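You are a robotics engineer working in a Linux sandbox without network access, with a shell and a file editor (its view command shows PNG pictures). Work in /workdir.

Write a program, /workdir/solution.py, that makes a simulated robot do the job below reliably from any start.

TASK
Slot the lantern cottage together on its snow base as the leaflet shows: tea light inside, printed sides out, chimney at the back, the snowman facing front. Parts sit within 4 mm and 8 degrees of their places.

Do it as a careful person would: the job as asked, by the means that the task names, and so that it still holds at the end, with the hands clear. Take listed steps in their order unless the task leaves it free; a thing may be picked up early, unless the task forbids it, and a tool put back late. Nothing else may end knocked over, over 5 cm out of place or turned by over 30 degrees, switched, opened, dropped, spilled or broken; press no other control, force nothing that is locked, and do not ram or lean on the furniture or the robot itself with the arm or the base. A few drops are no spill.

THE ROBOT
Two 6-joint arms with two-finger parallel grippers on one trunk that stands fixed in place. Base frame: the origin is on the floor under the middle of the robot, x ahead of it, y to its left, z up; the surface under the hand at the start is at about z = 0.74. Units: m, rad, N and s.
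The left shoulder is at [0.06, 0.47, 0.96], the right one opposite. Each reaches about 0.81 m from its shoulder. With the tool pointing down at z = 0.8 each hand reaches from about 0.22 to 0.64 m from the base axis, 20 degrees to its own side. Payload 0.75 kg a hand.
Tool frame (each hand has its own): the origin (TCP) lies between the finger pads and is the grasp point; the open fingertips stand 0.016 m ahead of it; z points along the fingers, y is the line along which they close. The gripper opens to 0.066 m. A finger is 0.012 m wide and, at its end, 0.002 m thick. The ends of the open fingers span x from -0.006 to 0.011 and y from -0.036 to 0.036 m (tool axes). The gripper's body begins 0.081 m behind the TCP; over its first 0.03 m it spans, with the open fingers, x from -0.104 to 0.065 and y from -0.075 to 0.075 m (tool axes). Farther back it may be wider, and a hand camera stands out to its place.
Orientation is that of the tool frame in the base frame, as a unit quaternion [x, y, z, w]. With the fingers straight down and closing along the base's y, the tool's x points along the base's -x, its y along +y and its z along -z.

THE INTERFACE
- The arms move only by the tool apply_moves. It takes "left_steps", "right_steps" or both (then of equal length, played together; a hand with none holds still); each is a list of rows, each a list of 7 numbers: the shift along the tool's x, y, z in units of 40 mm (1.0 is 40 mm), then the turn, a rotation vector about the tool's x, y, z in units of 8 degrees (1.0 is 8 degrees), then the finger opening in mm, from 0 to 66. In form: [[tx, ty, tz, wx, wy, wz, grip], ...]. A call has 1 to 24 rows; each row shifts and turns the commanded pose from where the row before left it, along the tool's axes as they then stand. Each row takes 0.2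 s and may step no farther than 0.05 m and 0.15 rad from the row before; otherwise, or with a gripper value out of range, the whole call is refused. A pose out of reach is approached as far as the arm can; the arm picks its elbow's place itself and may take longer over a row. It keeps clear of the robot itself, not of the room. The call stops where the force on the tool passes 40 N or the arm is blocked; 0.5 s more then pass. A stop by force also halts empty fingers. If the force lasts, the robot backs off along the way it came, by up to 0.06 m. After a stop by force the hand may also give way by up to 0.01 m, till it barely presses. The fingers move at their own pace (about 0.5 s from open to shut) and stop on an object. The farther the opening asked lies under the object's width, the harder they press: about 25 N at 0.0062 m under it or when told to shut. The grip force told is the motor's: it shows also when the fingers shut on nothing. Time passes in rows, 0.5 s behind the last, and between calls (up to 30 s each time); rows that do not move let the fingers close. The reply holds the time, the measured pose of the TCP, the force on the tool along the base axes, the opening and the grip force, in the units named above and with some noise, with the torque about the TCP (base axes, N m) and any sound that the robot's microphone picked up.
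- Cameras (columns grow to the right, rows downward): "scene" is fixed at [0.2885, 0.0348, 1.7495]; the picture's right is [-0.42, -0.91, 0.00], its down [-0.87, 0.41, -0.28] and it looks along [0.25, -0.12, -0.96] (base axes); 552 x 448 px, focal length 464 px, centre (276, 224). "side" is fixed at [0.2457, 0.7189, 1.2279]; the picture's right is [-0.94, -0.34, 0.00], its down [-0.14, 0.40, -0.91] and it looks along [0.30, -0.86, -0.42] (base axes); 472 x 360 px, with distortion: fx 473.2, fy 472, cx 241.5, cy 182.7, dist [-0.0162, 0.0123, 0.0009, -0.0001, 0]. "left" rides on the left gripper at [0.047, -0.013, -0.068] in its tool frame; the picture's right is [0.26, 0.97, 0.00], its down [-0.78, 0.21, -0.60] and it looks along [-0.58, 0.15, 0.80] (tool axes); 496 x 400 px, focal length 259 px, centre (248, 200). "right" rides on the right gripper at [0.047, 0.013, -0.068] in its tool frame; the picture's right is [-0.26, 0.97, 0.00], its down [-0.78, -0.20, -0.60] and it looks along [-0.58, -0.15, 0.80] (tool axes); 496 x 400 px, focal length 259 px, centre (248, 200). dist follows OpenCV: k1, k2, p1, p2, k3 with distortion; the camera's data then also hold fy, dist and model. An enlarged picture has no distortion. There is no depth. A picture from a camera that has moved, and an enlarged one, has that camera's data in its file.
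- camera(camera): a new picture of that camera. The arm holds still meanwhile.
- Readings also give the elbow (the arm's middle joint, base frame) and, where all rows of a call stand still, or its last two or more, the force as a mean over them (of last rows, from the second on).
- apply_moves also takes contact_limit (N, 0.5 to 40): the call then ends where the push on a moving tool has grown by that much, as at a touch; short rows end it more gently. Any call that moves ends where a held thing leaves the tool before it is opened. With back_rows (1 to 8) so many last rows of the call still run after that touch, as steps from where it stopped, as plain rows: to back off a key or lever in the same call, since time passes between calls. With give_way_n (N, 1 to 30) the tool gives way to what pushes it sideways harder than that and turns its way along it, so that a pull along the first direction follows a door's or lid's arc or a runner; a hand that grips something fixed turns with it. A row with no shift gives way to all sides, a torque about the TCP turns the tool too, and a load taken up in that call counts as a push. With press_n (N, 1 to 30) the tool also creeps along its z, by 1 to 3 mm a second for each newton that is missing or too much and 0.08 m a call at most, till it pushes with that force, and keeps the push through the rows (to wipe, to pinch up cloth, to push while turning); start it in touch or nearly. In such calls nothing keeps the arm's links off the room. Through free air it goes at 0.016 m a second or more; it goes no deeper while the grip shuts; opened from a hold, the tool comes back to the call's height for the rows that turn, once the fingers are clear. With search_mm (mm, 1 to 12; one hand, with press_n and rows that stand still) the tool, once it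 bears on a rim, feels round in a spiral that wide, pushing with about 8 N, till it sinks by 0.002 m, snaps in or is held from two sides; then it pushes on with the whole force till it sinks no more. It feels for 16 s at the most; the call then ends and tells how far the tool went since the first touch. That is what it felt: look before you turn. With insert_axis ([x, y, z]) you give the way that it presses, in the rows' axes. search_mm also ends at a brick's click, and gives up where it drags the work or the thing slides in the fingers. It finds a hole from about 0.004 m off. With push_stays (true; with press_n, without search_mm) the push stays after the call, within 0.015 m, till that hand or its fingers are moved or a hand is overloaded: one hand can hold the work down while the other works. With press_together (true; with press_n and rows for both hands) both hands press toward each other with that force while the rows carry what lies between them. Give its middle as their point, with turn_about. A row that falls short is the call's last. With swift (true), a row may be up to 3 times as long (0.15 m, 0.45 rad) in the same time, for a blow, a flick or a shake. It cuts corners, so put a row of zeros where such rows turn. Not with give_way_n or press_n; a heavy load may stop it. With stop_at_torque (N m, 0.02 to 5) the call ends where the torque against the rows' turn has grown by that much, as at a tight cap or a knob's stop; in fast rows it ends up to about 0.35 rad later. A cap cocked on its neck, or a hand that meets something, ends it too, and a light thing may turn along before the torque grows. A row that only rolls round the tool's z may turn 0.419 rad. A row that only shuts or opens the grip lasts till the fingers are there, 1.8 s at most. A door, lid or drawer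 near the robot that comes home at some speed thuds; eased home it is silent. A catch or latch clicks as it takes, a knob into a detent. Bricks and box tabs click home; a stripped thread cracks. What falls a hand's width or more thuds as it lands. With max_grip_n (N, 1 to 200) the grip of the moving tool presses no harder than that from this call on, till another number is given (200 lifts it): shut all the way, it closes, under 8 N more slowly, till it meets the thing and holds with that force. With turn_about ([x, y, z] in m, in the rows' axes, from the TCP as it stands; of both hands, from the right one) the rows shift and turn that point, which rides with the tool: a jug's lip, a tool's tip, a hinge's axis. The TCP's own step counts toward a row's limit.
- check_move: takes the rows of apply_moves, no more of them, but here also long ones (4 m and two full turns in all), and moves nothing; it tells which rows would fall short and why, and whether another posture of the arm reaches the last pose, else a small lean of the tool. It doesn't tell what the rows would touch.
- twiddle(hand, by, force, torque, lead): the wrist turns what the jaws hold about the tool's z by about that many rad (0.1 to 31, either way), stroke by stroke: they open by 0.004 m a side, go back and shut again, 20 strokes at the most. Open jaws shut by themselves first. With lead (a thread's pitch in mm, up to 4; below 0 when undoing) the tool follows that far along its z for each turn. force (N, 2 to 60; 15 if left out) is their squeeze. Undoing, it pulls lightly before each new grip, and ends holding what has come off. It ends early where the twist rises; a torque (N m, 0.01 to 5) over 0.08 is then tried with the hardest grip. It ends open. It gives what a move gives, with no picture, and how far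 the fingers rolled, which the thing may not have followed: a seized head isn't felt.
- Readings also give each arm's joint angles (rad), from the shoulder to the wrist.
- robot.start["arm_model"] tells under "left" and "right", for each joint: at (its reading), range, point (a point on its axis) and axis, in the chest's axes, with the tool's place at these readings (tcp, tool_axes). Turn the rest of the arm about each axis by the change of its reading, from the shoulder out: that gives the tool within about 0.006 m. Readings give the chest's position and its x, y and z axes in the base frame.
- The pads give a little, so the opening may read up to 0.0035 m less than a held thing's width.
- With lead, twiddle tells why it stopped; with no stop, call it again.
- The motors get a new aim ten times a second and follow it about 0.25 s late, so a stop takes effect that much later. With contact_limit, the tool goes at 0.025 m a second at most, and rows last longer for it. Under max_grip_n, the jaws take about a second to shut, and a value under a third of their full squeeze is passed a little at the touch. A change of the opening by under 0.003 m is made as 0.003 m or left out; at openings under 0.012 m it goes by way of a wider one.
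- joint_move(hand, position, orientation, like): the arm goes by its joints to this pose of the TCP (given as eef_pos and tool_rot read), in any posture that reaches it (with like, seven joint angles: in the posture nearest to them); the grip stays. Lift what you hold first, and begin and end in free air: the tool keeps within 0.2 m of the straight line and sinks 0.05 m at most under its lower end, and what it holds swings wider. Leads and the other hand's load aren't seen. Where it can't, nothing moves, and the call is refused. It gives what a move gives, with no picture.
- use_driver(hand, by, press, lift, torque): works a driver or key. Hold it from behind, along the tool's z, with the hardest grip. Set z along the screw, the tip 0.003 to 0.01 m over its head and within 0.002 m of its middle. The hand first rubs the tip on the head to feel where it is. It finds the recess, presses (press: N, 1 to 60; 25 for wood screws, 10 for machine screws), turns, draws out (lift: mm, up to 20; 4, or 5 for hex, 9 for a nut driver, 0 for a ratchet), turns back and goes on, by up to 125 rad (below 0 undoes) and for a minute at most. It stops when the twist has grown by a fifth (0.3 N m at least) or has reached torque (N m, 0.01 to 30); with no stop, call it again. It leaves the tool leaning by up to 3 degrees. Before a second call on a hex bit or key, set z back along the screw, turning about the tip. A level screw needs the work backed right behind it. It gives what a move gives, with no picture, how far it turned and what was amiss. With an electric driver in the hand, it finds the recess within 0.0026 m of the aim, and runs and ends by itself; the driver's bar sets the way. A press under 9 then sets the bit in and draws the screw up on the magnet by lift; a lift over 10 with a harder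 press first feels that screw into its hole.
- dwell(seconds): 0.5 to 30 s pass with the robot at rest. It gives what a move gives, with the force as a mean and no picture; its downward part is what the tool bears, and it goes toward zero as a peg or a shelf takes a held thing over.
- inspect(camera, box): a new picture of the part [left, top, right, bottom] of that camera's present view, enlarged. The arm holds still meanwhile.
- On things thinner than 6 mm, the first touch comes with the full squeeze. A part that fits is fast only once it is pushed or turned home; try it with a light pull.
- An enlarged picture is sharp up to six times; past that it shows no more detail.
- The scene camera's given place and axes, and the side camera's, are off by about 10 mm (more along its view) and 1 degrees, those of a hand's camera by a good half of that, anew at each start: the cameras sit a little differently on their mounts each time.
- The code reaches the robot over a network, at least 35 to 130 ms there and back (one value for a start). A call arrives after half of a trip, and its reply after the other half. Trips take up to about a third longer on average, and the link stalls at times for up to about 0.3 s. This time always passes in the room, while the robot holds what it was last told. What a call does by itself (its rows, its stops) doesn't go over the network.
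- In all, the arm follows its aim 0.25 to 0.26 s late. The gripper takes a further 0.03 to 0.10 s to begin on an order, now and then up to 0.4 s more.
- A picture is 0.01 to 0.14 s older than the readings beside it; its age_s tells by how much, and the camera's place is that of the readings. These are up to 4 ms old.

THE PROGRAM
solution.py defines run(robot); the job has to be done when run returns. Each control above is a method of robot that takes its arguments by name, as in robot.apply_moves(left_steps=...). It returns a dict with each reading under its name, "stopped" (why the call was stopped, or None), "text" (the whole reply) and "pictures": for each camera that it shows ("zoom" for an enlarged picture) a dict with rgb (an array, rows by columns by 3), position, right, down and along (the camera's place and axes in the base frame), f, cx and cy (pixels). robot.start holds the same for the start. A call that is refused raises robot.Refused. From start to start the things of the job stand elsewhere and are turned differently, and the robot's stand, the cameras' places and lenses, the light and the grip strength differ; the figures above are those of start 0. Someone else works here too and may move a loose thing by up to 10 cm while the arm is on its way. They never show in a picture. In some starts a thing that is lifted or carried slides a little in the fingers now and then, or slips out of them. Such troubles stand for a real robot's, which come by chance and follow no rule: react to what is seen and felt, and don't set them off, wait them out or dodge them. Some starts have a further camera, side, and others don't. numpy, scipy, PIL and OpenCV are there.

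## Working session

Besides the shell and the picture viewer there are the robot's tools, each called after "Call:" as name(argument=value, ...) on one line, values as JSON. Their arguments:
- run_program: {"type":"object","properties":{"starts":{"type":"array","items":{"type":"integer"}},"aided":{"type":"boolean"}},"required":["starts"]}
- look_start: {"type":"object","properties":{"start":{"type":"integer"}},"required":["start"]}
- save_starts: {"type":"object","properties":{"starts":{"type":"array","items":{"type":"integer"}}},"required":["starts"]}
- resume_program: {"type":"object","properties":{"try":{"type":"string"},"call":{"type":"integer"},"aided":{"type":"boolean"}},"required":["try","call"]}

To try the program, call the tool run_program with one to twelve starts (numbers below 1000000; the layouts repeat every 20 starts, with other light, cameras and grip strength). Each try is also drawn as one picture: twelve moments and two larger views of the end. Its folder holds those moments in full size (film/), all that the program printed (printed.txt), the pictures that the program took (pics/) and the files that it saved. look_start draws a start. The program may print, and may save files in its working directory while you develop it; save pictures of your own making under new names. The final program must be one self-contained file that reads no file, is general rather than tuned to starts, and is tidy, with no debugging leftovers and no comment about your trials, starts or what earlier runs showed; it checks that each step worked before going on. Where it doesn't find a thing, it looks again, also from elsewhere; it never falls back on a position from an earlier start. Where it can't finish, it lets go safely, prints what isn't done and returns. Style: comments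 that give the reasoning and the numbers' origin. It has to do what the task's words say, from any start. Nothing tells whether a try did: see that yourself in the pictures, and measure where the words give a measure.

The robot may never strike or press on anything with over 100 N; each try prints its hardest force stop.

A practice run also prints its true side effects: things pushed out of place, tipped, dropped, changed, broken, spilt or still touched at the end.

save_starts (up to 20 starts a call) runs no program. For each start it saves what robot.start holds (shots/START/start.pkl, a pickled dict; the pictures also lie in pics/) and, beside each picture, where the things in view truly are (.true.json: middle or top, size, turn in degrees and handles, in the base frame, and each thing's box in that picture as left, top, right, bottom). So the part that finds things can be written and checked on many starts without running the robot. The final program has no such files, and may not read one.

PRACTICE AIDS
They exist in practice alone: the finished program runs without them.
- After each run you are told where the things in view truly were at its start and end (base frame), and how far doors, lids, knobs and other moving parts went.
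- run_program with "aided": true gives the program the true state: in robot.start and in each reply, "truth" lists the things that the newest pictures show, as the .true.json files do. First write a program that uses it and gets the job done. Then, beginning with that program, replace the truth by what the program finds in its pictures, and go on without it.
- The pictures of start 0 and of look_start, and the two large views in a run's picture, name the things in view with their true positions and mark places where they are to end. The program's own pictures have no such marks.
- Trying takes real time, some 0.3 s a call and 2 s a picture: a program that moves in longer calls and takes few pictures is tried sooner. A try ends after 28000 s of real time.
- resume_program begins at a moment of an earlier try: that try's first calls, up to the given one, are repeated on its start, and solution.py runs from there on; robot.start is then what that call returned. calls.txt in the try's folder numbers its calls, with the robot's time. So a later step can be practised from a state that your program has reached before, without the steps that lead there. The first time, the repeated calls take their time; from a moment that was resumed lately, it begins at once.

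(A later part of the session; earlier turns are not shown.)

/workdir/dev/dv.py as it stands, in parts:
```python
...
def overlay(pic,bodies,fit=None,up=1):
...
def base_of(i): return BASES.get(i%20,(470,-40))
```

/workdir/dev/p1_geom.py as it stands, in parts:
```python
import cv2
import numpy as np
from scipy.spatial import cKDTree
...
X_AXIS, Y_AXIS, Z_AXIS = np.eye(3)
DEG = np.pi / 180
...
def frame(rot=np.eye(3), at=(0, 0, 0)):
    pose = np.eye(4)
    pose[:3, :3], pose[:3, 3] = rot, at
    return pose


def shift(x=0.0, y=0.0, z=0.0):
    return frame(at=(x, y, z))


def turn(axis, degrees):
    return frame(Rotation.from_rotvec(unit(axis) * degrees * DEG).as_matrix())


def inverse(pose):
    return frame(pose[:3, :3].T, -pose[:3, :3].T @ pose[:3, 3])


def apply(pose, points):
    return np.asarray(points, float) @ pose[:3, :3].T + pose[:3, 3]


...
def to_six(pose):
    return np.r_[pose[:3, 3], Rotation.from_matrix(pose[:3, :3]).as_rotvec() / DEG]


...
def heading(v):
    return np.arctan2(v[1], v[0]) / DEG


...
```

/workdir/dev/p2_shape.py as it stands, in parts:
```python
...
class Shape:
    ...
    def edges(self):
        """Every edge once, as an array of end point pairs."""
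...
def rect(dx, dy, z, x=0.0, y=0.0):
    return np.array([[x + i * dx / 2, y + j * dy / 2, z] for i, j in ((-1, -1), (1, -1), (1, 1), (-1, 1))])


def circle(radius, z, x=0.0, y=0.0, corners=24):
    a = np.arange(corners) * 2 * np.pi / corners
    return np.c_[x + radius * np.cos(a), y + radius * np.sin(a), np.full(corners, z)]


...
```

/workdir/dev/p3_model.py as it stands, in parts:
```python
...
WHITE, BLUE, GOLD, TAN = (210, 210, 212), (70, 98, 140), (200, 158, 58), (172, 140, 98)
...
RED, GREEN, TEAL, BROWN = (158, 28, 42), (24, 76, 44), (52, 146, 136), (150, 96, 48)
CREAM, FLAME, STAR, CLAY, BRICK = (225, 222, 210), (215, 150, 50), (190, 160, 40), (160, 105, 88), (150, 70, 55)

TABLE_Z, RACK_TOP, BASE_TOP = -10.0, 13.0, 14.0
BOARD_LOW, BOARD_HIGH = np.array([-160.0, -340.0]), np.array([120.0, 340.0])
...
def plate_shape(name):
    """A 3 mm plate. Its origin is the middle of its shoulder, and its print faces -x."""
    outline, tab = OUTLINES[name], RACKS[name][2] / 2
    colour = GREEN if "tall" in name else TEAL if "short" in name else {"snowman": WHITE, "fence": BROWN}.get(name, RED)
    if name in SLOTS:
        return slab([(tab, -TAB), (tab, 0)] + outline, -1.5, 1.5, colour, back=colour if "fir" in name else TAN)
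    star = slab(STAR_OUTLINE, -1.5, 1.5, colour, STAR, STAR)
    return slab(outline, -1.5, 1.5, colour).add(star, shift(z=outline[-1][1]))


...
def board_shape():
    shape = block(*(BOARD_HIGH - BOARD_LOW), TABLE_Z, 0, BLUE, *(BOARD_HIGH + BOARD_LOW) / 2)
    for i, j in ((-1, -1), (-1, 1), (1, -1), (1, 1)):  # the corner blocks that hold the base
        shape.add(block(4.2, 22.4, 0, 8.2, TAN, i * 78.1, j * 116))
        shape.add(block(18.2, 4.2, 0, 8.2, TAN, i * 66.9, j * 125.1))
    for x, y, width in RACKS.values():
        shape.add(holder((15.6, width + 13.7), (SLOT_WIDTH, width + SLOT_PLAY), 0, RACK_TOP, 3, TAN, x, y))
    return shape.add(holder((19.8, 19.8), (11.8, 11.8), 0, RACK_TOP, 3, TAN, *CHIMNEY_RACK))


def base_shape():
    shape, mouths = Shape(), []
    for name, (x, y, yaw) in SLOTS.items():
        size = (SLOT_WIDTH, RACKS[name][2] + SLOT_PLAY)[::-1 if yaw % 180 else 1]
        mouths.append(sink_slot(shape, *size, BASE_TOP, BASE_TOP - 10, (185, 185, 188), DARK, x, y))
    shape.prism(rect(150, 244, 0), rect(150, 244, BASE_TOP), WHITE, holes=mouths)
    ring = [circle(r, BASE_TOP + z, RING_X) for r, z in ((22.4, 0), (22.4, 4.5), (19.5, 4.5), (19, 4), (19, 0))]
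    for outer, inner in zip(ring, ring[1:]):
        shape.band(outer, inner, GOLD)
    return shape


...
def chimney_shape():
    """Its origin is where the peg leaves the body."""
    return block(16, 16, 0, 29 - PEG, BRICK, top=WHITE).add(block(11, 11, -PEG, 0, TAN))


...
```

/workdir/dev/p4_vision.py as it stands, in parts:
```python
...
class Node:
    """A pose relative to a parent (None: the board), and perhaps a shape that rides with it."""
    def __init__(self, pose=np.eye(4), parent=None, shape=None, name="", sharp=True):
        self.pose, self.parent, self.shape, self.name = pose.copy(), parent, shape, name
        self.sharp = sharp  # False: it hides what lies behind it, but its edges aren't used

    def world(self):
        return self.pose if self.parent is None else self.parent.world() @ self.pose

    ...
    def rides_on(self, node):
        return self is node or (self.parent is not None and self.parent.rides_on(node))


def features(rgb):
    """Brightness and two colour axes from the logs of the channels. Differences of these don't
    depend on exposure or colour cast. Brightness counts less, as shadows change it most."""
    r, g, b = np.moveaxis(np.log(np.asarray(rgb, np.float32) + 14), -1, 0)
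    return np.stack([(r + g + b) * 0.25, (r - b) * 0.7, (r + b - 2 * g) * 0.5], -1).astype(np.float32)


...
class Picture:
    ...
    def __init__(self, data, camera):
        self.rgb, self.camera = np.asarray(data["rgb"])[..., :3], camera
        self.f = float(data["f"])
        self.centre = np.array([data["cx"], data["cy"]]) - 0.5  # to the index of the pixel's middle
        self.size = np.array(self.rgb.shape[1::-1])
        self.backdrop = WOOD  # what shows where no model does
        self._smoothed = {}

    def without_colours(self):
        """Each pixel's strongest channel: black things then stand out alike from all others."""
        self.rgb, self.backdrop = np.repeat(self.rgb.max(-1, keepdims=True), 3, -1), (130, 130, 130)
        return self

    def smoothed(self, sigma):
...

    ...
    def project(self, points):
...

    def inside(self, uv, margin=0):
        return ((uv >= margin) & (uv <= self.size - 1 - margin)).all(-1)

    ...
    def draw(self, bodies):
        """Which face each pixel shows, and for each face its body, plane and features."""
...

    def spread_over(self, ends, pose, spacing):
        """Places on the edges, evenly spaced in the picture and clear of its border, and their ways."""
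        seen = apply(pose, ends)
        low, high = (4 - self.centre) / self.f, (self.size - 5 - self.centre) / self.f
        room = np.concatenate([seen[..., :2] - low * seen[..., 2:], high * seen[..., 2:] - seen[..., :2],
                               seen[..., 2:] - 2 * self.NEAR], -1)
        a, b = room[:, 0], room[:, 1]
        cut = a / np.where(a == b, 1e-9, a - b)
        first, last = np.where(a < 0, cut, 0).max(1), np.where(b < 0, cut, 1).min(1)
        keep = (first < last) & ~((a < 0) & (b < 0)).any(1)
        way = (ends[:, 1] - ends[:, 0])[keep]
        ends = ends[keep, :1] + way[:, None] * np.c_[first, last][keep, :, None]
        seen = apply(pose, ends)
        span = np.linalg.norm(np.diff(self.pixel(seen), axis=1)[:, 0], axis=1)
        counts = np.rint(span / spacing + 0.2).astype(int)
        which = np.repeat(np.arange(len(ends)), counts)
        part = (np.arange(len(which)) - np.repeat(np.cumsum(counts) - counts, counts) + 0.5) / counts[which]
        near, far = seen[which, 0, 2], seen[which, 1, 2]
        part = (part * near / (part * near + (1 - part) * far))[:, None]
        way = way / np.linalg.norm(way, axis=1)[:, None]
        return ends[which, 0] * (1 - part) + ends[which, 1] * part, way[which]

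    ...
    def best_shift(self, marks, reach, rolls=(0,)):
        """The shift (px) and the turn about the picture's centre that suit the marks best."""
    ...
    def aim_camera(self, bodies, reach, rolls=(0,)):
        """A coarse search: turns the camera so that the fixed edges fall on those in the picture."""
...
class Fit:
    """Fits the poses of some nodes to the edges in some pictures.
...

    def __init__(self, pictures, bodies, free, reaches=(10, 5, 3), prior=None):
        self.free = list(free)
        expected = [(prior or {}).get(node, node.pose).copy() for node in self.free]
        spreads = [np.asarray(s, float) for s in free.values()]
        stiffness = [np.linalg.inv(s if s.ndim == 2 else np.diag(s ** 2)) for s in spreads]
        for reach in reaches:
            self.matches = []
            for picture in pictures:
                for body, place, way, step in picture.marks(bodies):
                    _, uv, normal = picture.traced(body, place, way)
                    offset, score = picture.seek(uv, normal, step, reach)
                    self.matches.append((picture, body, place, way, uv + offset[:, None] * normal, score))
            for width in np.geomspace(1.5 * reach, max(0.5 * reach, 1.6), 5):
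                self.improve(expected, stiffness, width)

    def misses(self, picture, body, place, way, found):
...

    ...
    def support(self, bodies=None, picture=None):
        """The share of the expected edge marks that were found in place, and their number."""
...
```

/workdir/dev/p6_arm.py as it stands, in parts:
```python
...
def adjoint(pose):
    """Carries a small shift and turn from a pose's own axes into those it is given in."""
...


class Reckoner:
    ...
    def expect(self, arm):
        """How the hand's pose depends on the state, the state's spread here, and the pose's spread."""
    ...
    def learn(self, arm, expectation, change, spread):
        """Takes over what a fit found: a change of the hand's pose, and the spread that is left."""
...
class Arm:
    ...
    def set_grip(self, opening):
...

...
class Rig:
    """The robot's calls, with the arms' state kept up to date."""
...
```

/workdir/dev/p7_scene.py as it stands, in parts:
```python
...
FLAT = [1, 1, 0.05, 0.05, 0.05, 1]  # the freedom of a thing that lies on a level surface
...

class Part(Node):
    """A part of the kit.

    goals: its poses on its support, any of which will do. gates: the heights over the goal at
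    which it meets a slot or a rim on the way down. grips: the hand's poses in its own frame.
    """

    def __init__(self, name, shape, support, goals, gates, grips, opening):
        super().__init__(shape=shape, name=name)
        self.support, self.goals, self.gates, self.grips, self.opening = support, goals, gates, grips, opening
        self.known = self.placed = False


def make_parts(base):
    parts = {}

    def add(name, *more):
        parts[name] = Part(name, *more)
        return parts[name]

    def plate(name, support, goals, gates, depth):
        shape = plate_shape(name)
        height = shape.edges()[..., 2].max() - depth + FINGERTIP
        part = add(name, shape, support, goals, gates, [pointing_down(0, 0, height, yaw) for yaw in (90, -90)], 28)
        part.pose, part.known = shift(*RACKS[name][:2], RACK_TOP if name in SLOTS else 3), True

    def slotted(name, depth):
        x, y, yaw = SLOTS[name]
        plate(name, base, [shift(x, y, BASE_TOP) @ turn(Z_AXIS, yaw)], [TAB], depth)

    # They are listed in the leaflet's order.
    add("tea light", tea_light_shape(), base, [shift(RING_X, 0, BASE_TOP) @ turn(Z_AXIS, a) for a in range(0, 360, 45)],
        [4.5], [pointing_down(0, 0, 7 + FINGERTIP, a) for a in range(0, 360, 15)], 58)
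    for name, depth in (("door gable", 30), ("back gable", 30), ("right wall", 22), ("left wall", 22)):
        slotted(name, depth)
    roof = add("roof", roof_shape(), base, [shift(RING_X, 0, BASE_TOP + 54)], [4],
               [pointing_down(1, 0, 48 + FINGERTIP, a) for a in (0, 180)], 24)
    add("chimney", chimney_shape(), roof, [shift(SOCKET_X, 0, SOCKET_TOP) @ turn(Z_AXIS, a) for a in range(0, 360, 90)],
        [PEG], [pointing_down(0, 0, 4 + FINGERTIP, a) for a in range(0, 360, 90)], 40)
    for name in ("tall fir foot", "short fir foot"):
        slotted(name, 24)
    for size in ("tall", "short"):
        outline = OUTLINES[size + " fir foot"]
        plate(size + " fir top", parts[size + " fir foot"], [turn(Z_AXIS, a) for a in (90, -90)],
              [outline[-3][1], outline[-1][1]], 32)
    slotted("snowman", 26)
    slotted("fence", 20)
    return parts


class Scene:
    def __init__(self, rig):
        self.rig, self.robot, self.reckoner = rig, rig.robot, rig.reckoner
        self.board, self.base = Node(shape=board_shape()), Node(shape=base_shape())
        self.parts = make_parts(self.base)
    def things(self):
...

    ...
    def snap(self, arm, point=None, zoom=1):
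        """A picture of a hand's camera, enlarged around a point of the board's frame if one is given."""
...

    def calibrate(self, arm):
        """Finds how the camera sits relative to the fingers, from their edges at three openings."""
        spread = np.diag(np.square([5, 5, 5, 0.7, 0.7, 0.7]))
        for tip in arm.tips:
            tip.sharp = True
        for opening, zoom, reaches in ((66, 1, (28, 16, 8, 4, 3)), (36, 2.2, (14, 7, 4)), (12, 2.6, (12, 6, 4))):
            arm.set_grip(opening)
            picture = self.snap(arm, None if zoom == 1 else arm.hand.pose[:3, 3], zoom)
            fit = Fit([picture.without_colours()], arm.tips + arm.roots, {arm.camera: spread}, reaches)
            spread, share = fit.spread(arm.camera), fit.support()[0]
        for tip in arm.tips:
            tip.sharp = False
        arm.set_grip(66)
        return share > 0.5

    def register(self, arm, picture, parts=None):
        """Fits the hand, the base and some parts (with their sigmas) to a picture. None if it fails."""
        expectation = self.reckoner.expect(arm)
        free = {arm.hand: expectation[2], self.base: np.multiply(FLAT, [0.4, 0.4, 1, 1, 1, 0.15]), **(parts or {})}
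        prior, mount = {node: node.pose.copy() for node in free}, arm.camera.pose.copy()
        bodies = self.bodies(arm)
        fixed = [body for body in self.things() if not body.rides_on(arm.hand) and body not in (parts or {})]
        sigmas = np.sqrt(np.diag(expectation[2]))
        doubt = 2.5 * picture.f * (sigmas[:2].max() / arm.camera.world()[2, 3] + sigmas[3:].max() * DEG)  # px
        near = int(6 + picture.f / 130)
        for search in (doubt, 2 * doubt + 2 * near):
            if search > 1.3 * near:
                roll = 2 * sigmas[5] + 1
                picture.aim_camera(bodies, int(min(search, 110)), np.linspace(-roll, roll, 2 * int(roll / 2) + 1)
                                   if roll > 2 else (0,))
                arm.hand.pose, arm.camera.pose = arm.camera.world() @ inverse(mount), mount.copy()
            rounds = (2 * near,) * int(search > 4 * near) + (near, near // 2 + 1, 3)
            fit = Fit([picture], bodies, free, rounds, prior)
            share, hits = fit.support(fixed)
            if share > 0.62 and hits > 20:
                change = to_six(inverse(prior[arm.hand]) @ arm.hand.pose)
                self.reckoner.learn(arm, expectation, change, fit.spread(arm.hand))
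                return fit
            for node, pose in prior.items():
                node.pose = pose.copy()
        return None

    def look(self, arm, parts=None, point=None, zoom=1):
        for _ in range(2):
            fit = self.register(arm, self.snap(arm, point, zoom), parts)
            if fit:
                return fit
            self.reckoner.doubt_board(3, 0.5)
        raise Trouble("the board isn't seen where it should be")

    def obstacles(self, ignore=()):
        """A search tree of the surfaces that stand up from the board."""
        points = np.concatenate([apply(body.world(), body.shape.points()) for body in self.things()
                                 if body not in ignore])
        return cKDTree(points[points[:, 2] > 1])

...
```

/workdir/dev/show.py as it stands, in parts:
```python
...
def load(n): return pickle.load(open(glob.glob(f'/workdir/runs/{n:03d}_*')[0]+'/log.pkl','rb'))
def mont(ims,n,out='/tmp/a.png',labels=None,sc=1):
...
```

View /tmp/a.png

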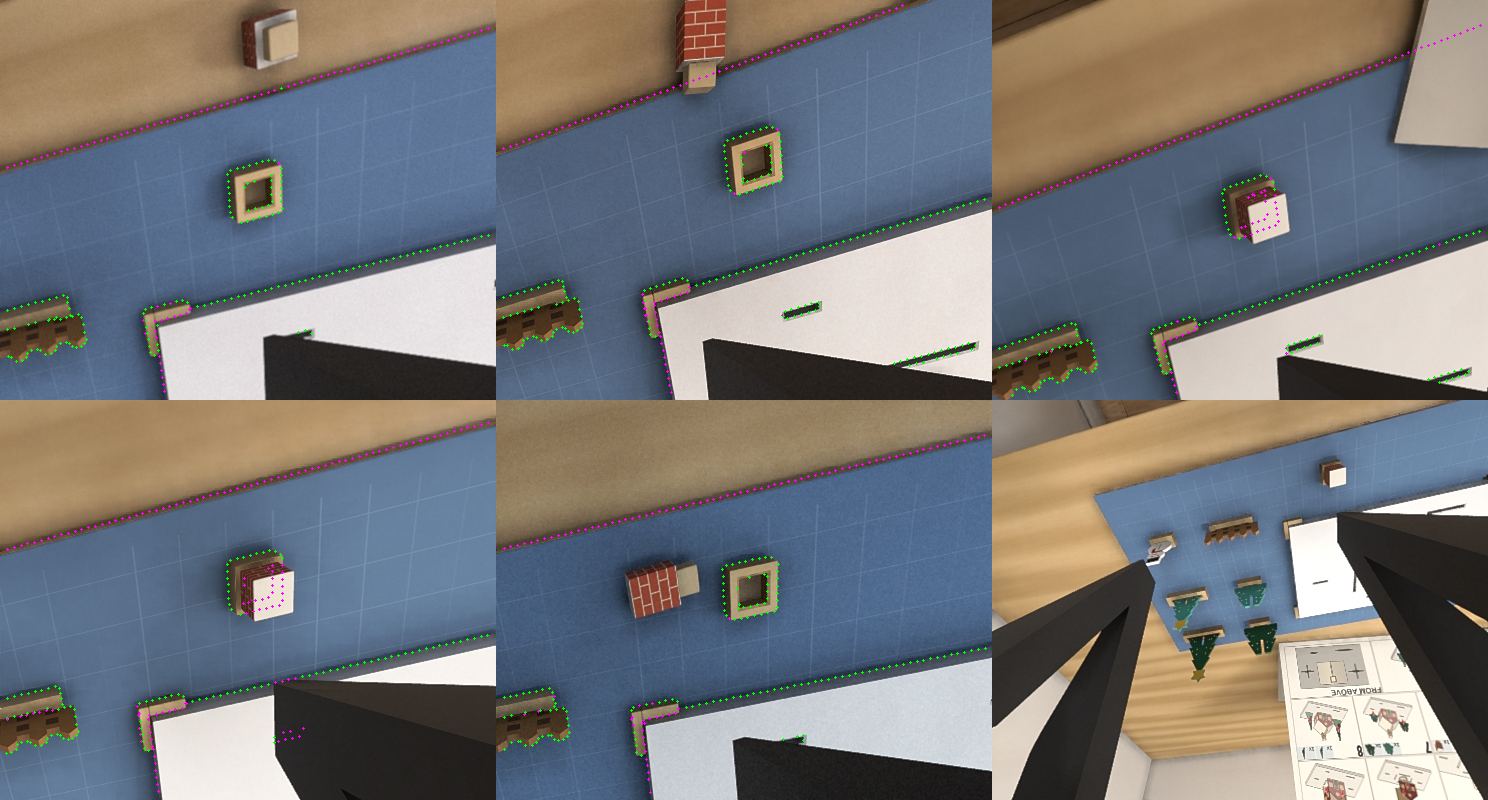

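```bash
cd /workdir && cat > dev/ed.py <<'E'
def sub(f,a,b):
    f='/workdir/dev/'+f; s=open(f).read(); assert s.count(a)==1,(f,a,s.count(a)); open(f,'w').write(s.replace(a,b))
def cut(f,a,b,new):
    """replace from a up to (not including) b; b None: to the end"""
    f='/workdir/dev/'+f; s=open(f).read(); assert s.count(a)==1,(f,a,s.count(a)); i=s.index(a); j=len(s) if b is None else s.index(b,i+1); open(f,'w').write(s[:i]+new+s[j:])
E
python3 - <<'E'
import sys; sys.path.insert(0,'dev')
from ed import *
sub('p3_model.py','TABLE_Z, 0, BLUE, *(BOARD_HIGH + BOARD_LOW) / 2)','TABLE_Z, 0, HARDBOARD, *(BOARD_HIGH + BOARD_LOW) / 2, top=BLUE)')
sub('p3_model.py','''(160, 105, 88), (150, 70, 55)
''','''(160, 105, 88), (150, 70, 55)
HARDBOARD, GREY, PALE = (125, 90, 58), (140, 142, 148), (180, 180, 180)
''')
sub('p3_model.py','rect(150, 244, BASE_TOP), WHITE, holes=mouths)','rect(150, 244, BASE_TOP), GREY, top=WHITE, holes=mouths)')
sub('p3_model.py','{"snowman": WHITE,','{"snowman": PALE,')
sub('p3_model.py','BRICK, top=WHITE)','BRICK, top=WHITE, bottom=WHITE)')
sub('p1_geom.py','import cv2\n','import itertools\n\nimport cv2\n')
sub('p4_vision.py','''    def inside(self, uv''','''    def at_height(self, uv, z):
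        """The points of the plane at this height that the pixels show."""
        camera = self.camera.world()
        rays = np.concatenate([(uv - self.centre) / self.f, np.ones_like(uv[..., :1])], -1) @ camera[:3, :3].T
        return camera[:3, 3] + rays * (z - camera[2, 3]) / np.minimum(rays[..., 2:], -1e-3)

    def inside(self, uv''')
sub('p4_vision.py','''    def spread_over(self''','''    def misfit(self, bodies, cast=0):
        """How each pixel differs from the drawn models, and the index of the body that it shows."""
        ids, owners, _, colours = self.draw(bodies)
        return features(self.smoothed(0.8)) - features(colours)[ids] - cast, owners[ids]

    def spread_over(self''')
cut('p7_scene.py','    def calibrate','    def look(','''    def calibrate(self, arm):
        """Finds how the camera sits relative to the fingers, from their edges at three openings."""
        spread, mount = np.diag(np.square([5, 5, 6, 0.7, 0.7, 0.7])), arm.camera.pose
        guesses = sorted(itertools.product((0, -9, 9), repeat=3), key=np.linalg.norm)
        for tip in arm.tips:
            tip.sharp = True
        for opening, zoom, reaches in ((66, 1, (24, 14, 8, 4, 3)), (36, 2.2, (14, 7, 4)), (12, 2.6, (12, 6, 4))):
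            arm.set_grip(opening)
            picture = self.snap(arm, None if zoom == 1 else arm.hand.pose[:3, 3], zoom).without_colours()
            results = []
            for guess in guesses:
                arm.camera.pose = mount @ shift(*guess)
                fit = Fit([picture], arm.tips + arm.roots, {arm.camera: spread}, reaches, {arm.camera: mount})
                results.append((fit.support()[0], arm.camera.pose, fit.spread(arm.camera)))
                if results[-1][0] > 0.85:
                    break
            share, mount, spread = max(results, key=lambda result: result[0])
            arm.camera.pose, guesses = mount, guesses[:1]
        for tip in arm.tips:
            tip.sharp = False
        arm.grip = 66
        return share > 0.6

    def register(self, arm, picture, parts=None):
        """Fits the hand, the base and some parts (with their sigmas) to a picture. None if it fails."""
        expectation = self.reckoner.expect(arm)
        free = {arm.hand: expectation[2], self.base: np.multiply(FLAT, [0.4, 0.4, 1, 1, 1, 0.15]), **(parts or {})}
        prior, mount = {node: node.pose.copy() for node in free}, arm.camera.pose.copy()
        bodies = self.bodies(arm)
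        fixed = [body for body in self.things() if not body.rides_on(arm.hand) and body not in (parts or {})]
        sigmas = np.sqrt(np.diag(expectation[2]))
        doubt = 2.5 * picture.f * (sigmas[:2].max() / arm.camera.world()[2, 3] + sigmas[3:].max() * DEG)  # px
        near = int(6 + picture.f / 130)
        best, poses, least = None, prior, 0.55
        for search in (doubt, 2 * doubt + 2 * near):
            if search > 1.3 * near:
                roll = 2 * sigmas[5] + 1
                picture.aim_camera(bodies, int(min(search, 110)), np.linspace(-roll, roll, 2 * int(roll / 2) + 1)
                                   if roll > 2 else (0,))
                arm.hand.pose, arm.camera.pose = arm.camera.world() @ inverse(mount), mount.copy()
            rounds = (2 * near,) * int(search > 4 * near) + (near, near // 2 + 1, 3)
            fit = Fit([picture], bodies, free, rounds, prior)
            share, hits = fit.support(fixed)
            if share > least and hits > 20:
                best, poses, least = fit, {node: node.pose for node in free}, share + 0.05
            for node in free:
                node.pose = prior[node].copy()
            if least > 0.77:
                break
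        for node in free:
            node.pose = poses[node]
        if best:
            change = to_six(inverse(prior[arm.hand]) @ arm.hand.pose)
            self.reckoner.learn(arm, expectation, change, best.spread(arm.hand))
        return best

''')
sub('p7_scene.py','''    def obstacles(self''','''    def strangers(self, picture, arm, radius):
        """Places around the board where the picture shows something that no model explains.

        Returns them, the likeliest first, with the picture's colour cast.
        """
        error, owners = picture.misfit(self.bodies(arm))
        pixels = np.stack(np.meshgrid(*[np.arange(n, dtype=float) for n in picture.size]), -1)
        ground = picture.at_height(pixels, 0.5 * radius)
        near = ((ground[..., :2] > BOARD_LOW - 58) & (ground[..., :2] < BOARD_HIGH + [0, 90])).all(-1)
        odd, cast = np.zeros(near.shape, np.uint8), np.zeros(3)
        for index in (-1, 1, 0):  # the table, the base and the board, each against its own usual look
            own = near & (owners == index)
            if own.sum() > 500:
                cast = np.median(error[own], axis=0)
                odd[own] = unlikeness(error[own] - cast) > 0.22
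        size = radius * picture.f / picture.camera.world()[2, 3]
        odd = cv2.morphologyEx(odd, cv2.MORPH_OPEN, np.ones((4, 4), np.uint8))  # thin ones are edges
        heat, places = cv2.GaussianBlur(odd.astype(np.float32), (0, 0), 0.6 * size), []
        while heat.max() > 0.25 and len(places) < 3:
            v, u = np.unravel_index(heat.argmax(), heat.shape)
            places.append(ground[v, u])
            cv2.circle(heat, (int(u), int(v)), int(2.5 * size), 0, -1)
        return places, cast

    def identify(self, picture, arm, part, place, cast):
        """Tries each way in which the part may rest near a place. True if the best explains the picture."""
        others = [body for body in self.bodies(arm) if body is not part]
        without = unlikeness(picture.misfit(others, cast)[0])
        size = part.radius * picture.f / picture.camera.world()[2, 3]
        reaches = (int(0.2 * size) + 4, int(0.1 * size) + 3, 4, 3)
        results = []
        for rest in part.rests:
            part.pose = rest
            middle = apply(rest, part.middle)
            seen = picture.at_height(picture.project(place), middle[2])
            part.pose = shift(*(seen - middle)[:2], 0 if on_board(seen) else TABLE_Z) @ rest
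            marks = [mark for mark in picture.marks([self.board, part]) if mark[0] is part]
            if not marks:
                continue
            move, _, centre = picture.best_shift(marks, int(0.7 * size))
            part.pose = shift(*np.subtract(*picture.at_height(np.array([centre + move, centre]), middle[2]))) @ part.pose
            scenery = [Node(body.world(), None, body.shape, sharp=False) for body in others]
            fit = Fit([picture], scenery + [part], {part: part.freedom(4, 8)}, reaches)
            error, owners = picture.misfit(others + [part], cast)
            own = owners == len(others)
            gain = (without - unlikeness(error))[own].sum() / (np.pi * size ** 2)
            share, hits = fit.support()
            results.append((gain * share * (hits > 12), share, part.pose, fit.spread(part)))
        if results:
            score, share, part.pose, part.spread = max(results, key=lambda result: result[0])
            return score > 0.04 and share > 0.55
        return False

    def search(self, arm, parts):
        """Looks for loose parts from where the hand is. The bigger ones go first, as they hide more."""
        picture = self.look(arm).picture
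        for part in sorted(parts, key=lambda part: -part.radius):
            places, cast = self.strangers(picture, arm, part.radius)
            for place in places:
                zoom = min(0.2 * picture.camera.world()[2, 3] / part.radius, 5)
                part.known = self.identify(self.snap(arm, place, zoom) if zoom > 2 else picture, arm, part, place, cast)
                if part.known:
                    break

    def obstacles(self''')
sub('p7_scene.py','''class Part(Node):''','''def unlikeness(error):
    """The size of a difference of features, capped; being darker counts little, as shadows do that."""
    weighted = error * np.where(error[..., :1] < 0, [0.35, 1, 1], [0.7, 1, 1])
    return np.minimum(np.linalg.norm(weighted, axis=-1), 0.5)


def on_board(points):
    return ((points[..., :2] > BOARD_LOW) & (points[..., :2] < BOARD_HIGH)).all(-1)


class Part(Node):''')
sub('p7_scene.py','''        self.known = self.placed = False
''','''        self.known = self.placed = False
        corners = shape.edges().reshape(-1, 3)
        self.middle = (corners.min(0) + corners.max(0)) / 2
        self.radius = np.ptp(corners, axis=0).mean() / 2
        self.rests = []  # for a loose part, the ways in which it may lie on a level surface
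        self.spread = None  # the covariance of its pose as last seen

    def resting(self, pose, yaws):
        """Adds a way to lie, at each of these turns about the vertical."""
        pose = shift(z=-apply(pose, self.shape.edges().reshape(-1, 3))[:, 2].min()) @ pose
        self.rests += [turn(Z_AXIS, yaw) @ pose for yaw in yaws]

    def freedom(self, mm, degrees):
        """The covariance of a loose part's pose: it lies level unless it straddles the board's edge."""
        points = apply(self.pose, self.shape.points())
        level = on_board(points).all() or not on_board(points).any()
        sigmas = np.multiply(FLAT if level else 1, [mm, mm, mm, degrees, degrees, degrees])
        carry = adjoint(frame(self.pose[:3, :3].T, self.middle))
        return carry @ np.diag(sigmas ** 2) @ carry.T
''')
sub('p7_scene.py','''    slotted("fence", 20)
''','''    slotted("fence", 20)
    parts["tea light"].resting(np.eye(4), [0])
    roof.resting(np.eye(4), range(0, 360, 20))
    chimney.resting(np.eye(4), (0, 30, 60))
    chimney.resting(turn(Y_AXIS, 180), (0, 30, 60))
    chimney.resting(turn(Y_AXIS, 90), range(0, 360, 30))
    chimney.rests.append(shift(z=RACK_TOP))
''')
sub('p7_scene.py','    add("chimney"','    chimney = add("chimney"')
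sub('p4_vision.py','''    def __init__(self, pictures, bodies, free, reaches=(10, 5, 3), prior=None):
        self.free = list(free)''','''    def __init__(self, pictures, bodies, free, reaches=(10, 5, 3), prior=None):
        self.picture, self.free = pictures[0], list(free)''')
E
cat > /tmp/t2.py <<'E'
exec(open('/workdir/dev/dv.py').read())
import json
from PIL import Image
def ld(f):
    d=json.load(open(f[:-4]+'.json')); d['rgb']=np.array(Image.open(f).convert('RGB')); return d
class R: pass
ims=[]
for s in (2,11,18,16,17,7):
    d=f'runs/021_start{s}'; L=pickle.load(open(d+'/log.pkl','rb')); r=R(); r.start=pickle.load(open(f'shots/{s}/start.pkl','rb'))
    rig=Rig(r,shift(*base_of(s),750)); sc=Scene(rig); P=sc.parts
    for i in (0,1):
        e=L[i]; st=e['after']; sc.base.pose=st['base']
        for a in rig.arms:
            q=st['arms'][a.side]; a.hand.pose=q['hand']; a.camera.pose=q['mount']
        arm=rig.arms[i]; pic=Picture(e['pic'],arm.camera)
        for n in('roof','tea light','chimney'):
            p=P[n]
            if p.known: continue
            places,cast=sc.strangers(pic,arm,p.radius)
            for pl in places:
                t=time.time(); use=Picture(L[2]['pic'],arm.camera) if n=='chimney' and i==1 else pic
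                p.known=sc.identify(use,arm,p,pl,cast)
                print(s,i,n,pl.round(),p.known,apply(p.pose,p.middle).round(1),p.pose[:3,2].round(2),round(heading(p.pose[:3,0])),DBG[0],'%.1fs'%(time.time()-t))
                if p.known: break
        ims.append(overlay(use if i else pic,sc.things()))
mont(ims,4,sc=.75)
E
sed -i 's/^exec(open(.\/workdir\/dev\/dv.py.).read())/import builtins; builtins.DBG=[0]\nsrc=open("\/workdir\/dev\/dv.py").read().replace("open(f).read()","open(f).read().replace(\\"            return score >\\",\\"            DBG[0]=np.round([score,share],2); return score >\\")"); exec(src)/' /tmp/t2.py; python3 /tmp/t2.py
```

```text
2 0 roof [-101.  262.   20.] True [-100.4  270.2   30. ] [-0. -0.  1.] 0 [0.42 0.95] 3.7s
2 0 tea light [-103.  166.    9.] True [-104.9  165.2   17. ] [-0. -0.  1.] 0 [0.37 1.  ] 0.2s
2 0 chimney [-179.  -48.    5.] False [-182.2  -45.5    4.5] [-0. -0.  1.] 0 [-0.    0.14] 3.7s
2 0 chimney [-76. 121.   5.] False [-78.2 121.   14.5] [-0.  0.  1.] 0 [-0.   0.5] 4.3s
2 0 chimney [ 74. 175.   5.] False [ 55.6 175.7  14.5] [-0. -0.  1.] 0 [-0.  0.] 3.4s
2 1 chimney [ -75. -119.    5.] False [ -74.  -115.7   14.5] [ 0. -0.  1.] 0 [-0.    0.46] 2.5s
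2 1 chimney [ -92. -286.    5.] False [ -96.8 -281.1   18. ] [0. 0. 1.] 0 [-0.    0.46] 0.2s
2 1 chimney [-120.  -76.    5.] False [-128.3  -75.9   14.5] [ 0. -0.  1.] 0 [-0.    0.29] 2.5s
11 0 roof [-100.  262.   20.] True [-100.9  269.7   30. ] [-0. -0.  1.] 0 [0.34 0.88] 3.1s
11 0 tea light [-105.  166.    9.] True [-105.  165.   17.] [-0. -0.  1.] -1 [0.26 0.96] 0.2s
11 0 chimney [-76. 120.   5.] False [-77.8 121.6  14.5] [-0.  0.  1.] 0 [-0.   0.4] 3.3s
11 0 chimney [-164.  -30.    5.] False [-169.3  -22.5    4.5] [-0. -0.  1.] 0 [-0.    0.17] 3.2s
11 1 chimney [-132. -108.    5.] True [-134.2 -107.     8. ] [ 0.09 -1.   -0.  ] 38 [0.42 0.8 ] 2.3s
18 0 roof [-99. 266.  20.] True [-100.7  270.1   30. ] [-0.  0.  1.] 0 [0.41 0.89] 3.3s
18 0 tea light [-110.  172.    9.] True [-111.3  171.    17. ] [-0. -0.  1.] 0 [0.32 1.  ] 0.2s
18 0 chimney [-75. 122.   5.] False [-77.7 117.8  14.5] [-0. -0.  1.] 0 [-0.    0.44] 3.3s
18 0 chimney [ 70. 175.   5.] False [ 51.9 180.2  14.5] [-0.  0.  1.] 0 [-0.  0.] 3.6s
18 0 chimney [-162.  -68.    5.] False [-169.2  -59.2    5.2] [-0.04 -0.03  1.  ] 0 [-0.    0.38] 3.2s
18 1 chimney [-187.  -81.    5.] True [-183.4  -82.8   -2. ] [ 0.98 -0.19  0.  ] -73 [0.26 0.82] 2.5s
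16 0 roof [-147.   62.   20.] True [-153.4   56.1   30.4] [ 0. -0.  1.] 163 [0.77 1.  ] 3.0s
16 0 tea light [-120.  -87.    9.] False [-126.8  -85.5   17. ] [-0.  0.  1.] 0 [-0.    0.29] 0.2s
16 0 tea light [-104.  166.    9.] True [-105.2  165.    17. ] [-0.  0.  1.] 0 [0.34 0.96] 0.2s
16 0 chimney [-118.  -91.    5.] False [-121.3  -79.1   14.5] [0. 0. 1.] 0 [0.  0.2] 3.2s
16 0 chimney [-164.  -48.    5.] False [-169.   -39.7    4.2] [-0.04 -0.    1.  ] 1 [-0.    0.43] 3.3s
16 0 chimney [-113.  -75.    5.] False [-123.9  -72.7   14.5] [-0. -0.  1.] 1 [0.   0.86] 3.3s
16 1 chimney [-116.  -63.    5.] True [-123.9  -68.5   14.5] [-0. -0.  1.] 2 [0.37 0.96] 2.5s
17 0 roof [-159.  266.   20.] True [-154.5  263.9   24.7] [-0.11  0.01  0.99] 86 [0.56 0.9 ] 2.9s
17 0 tea light [-104.  166.    9.] True [-105.4  164.9   17. ] [-0. -0.  1.] -1 [0.32 0.92] 0.2s
17 0 chimney [-77. 119.   5.] False [-77.3 116.1  14.5] [0. 0. 1.] 0 [-0.   0.6] 3.1s
17 0 chimney [ 77. 176.   5.] False [ 58.  180.8  14.5] [0. 0. 1.] 0 [-0.  0.] 3.1s
17 0 chimney [ 78. 210.   5.] False [ 57.7 204.   14.5] [-0.  0.  1.] 0 [-0.    0.33] 3.2s
17 1 chimney [ -8. 127.   5.] False [-16.7 115.5  18. ] [0. 0. 1.] 0 [-0.    0.33] 0.2s
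17 1 chimney [-16. 102.   5.] False [-23.9  91.   18. ] [0. 0. 1.] 0 [-0.    0.33] 0.2s
17 1 chimney [-25.  76.   5.] False [-32.4  66.3  18. ] [0. 0. 1.] 0 [-0.    0.33] 0.2s
7 0 roof [-179.  257.   20.] True [-167.7  260.3   24.5] [-0.1 -0.   1. ] 93 [0.69 0.92] 3.4s
7 0 tea light [-104.  167.    9.] True [-105.1  165.1   17. ] [-0. -0.  1.] -1 [0.39 0.9 ] 0.3s
7 0 chimney [-165.  221.    5.] False [-168.1  225.2    4.5] [-0.01  0.01  1.  ] 0 [-0.   0.1] 3.4s
7 0 chimney [-77. 117.   5.] False [-74.4 115.4  14.5] [ 0. -0.  1.] 0 [-0.    0.44] 3.8s
7 0 chimney [-163.   18.    5.] False [-169.1   22.4    4.5] [-0. -0.  1.] 0 [-0.   0.4] 3.5s
7 1 chimney [-116.  -65.    5.] True [-123.6  -68.9   14.5] [-0. -0.  1.] 0 [0.4 1. ] 2.8s
```

View /tmp/a.png

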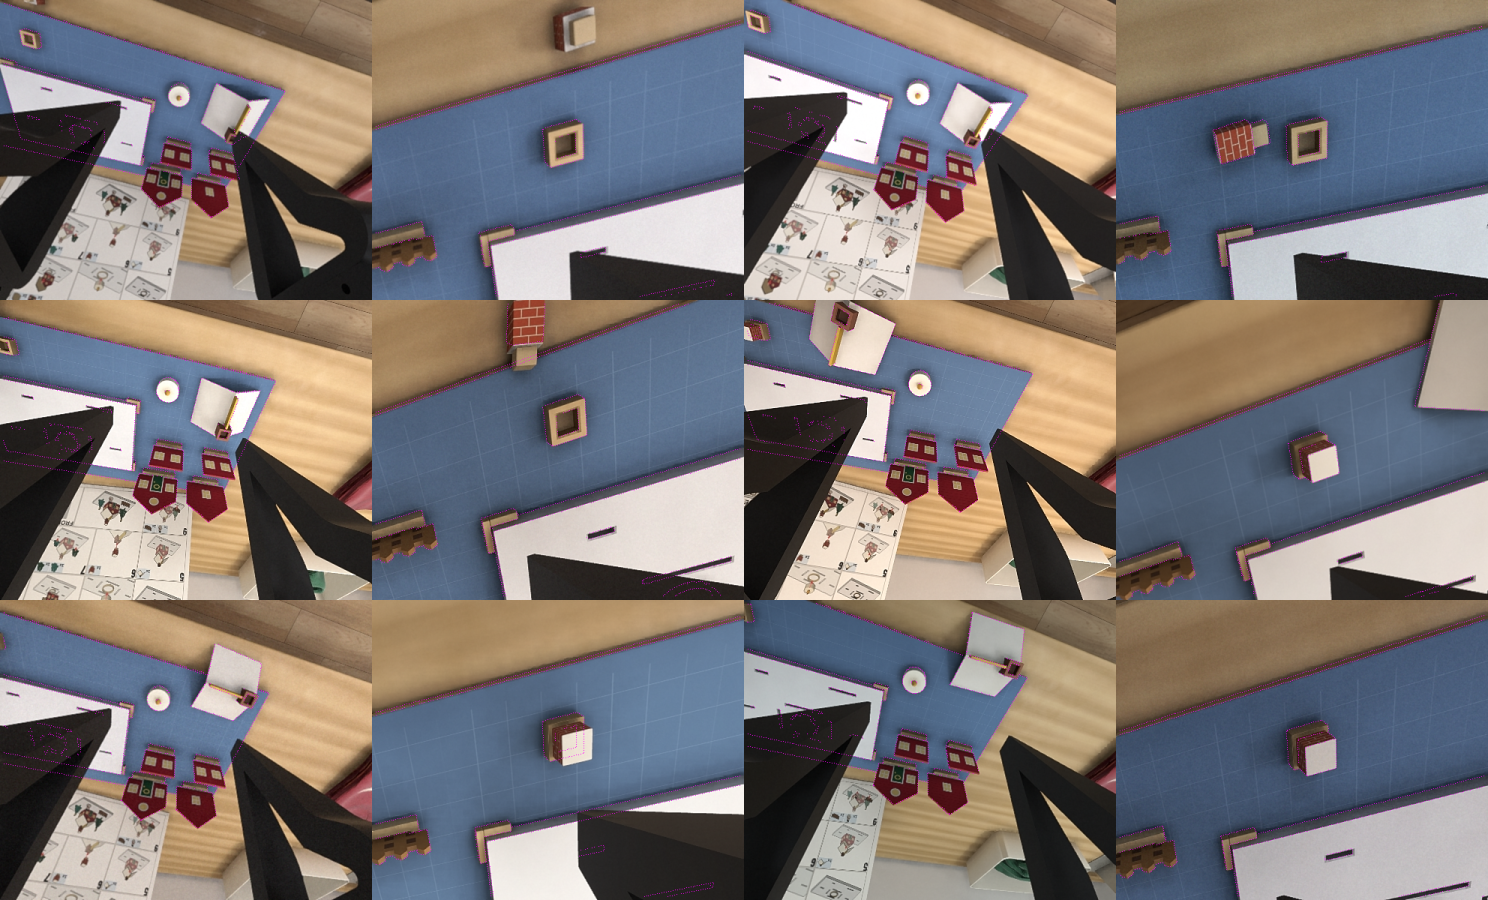

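```bash
cd /workdir && cat > /tmp/t3.py <<'E'
exec(open('/workdir/dev/dv.py').read())
class R: pass
r=R(); r.start=pickle.load(open('shots/1/start.pkl','rb'))
L=pickle.load(open('runs/020_start1/log.pkl','rb'))
def ev(rt,bt,ring=4.5):
    g=globals(); g['RACK_TOP']=rt; g['BASE_TOP']=bt
    rig=Rig(r,shift(420,-40,750)); sc=Scene(rig); tot=0;n=0
    for i in (2,3,4,6,7,8,9,11,12,13,14,15,16,17,18,20):
        e=L[i]; st=e['after']; sc.base.pose=st['base']
        for a in rig.arms:
            q=st['arms'][a.side]; a.hand.pose=q['hand']; a.camera.pose=q['mount']
            for s,t in zip((1,-1),a.tips): t.pose=shift(y=s*q['opening']/2)
        for nme,(p,par,kn,pl) in st['parts'].items():
            P=sc.parts[nme]; P.pose=p; P.known=kn; P.sharp=False; P.parent={None:None,'left hand':rig.left.hand,'right hand':rig.right.hand}[par]
        arm=rig.arms[e['side']=='right']; pic=Picture(e['pic'],arm.camera)
        f=Fit([pic],sc.bodies(arm),{arm.hand:[3,3,3,1,1,1],sc.base:[.5,.5,.01,.01,.01,.3]},(4,3))
        for m in f.matches:
            ms=f.misses(*m[:5])[2]; w=m[5]>.25; tot+=np.minimum(ms[w]**2,2).sum(); n+=w.sum()
    return tot/n,n
for rt in (11,12,13,14):
    print(rt,[ '%d: %.3f/%d'%(bt,*ev(rt,bt)) for bt in (13,14,15)])
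E
python3 /tmp/t3.py
```

```text
11 ['13: 0.398/3554', '14: 0.353/3491', '15: 0.355/3488']
12 ['13: 0.328/3532', '14: 0.273/3518', '15: 0.289/3511']
13 ['13: 0.287/3550', '14: 0.235/3502', '15: 0.244/3508']
14 ['13: 0.334/3584', '14: 0.276/3539', '15: 0.281/3560']
```

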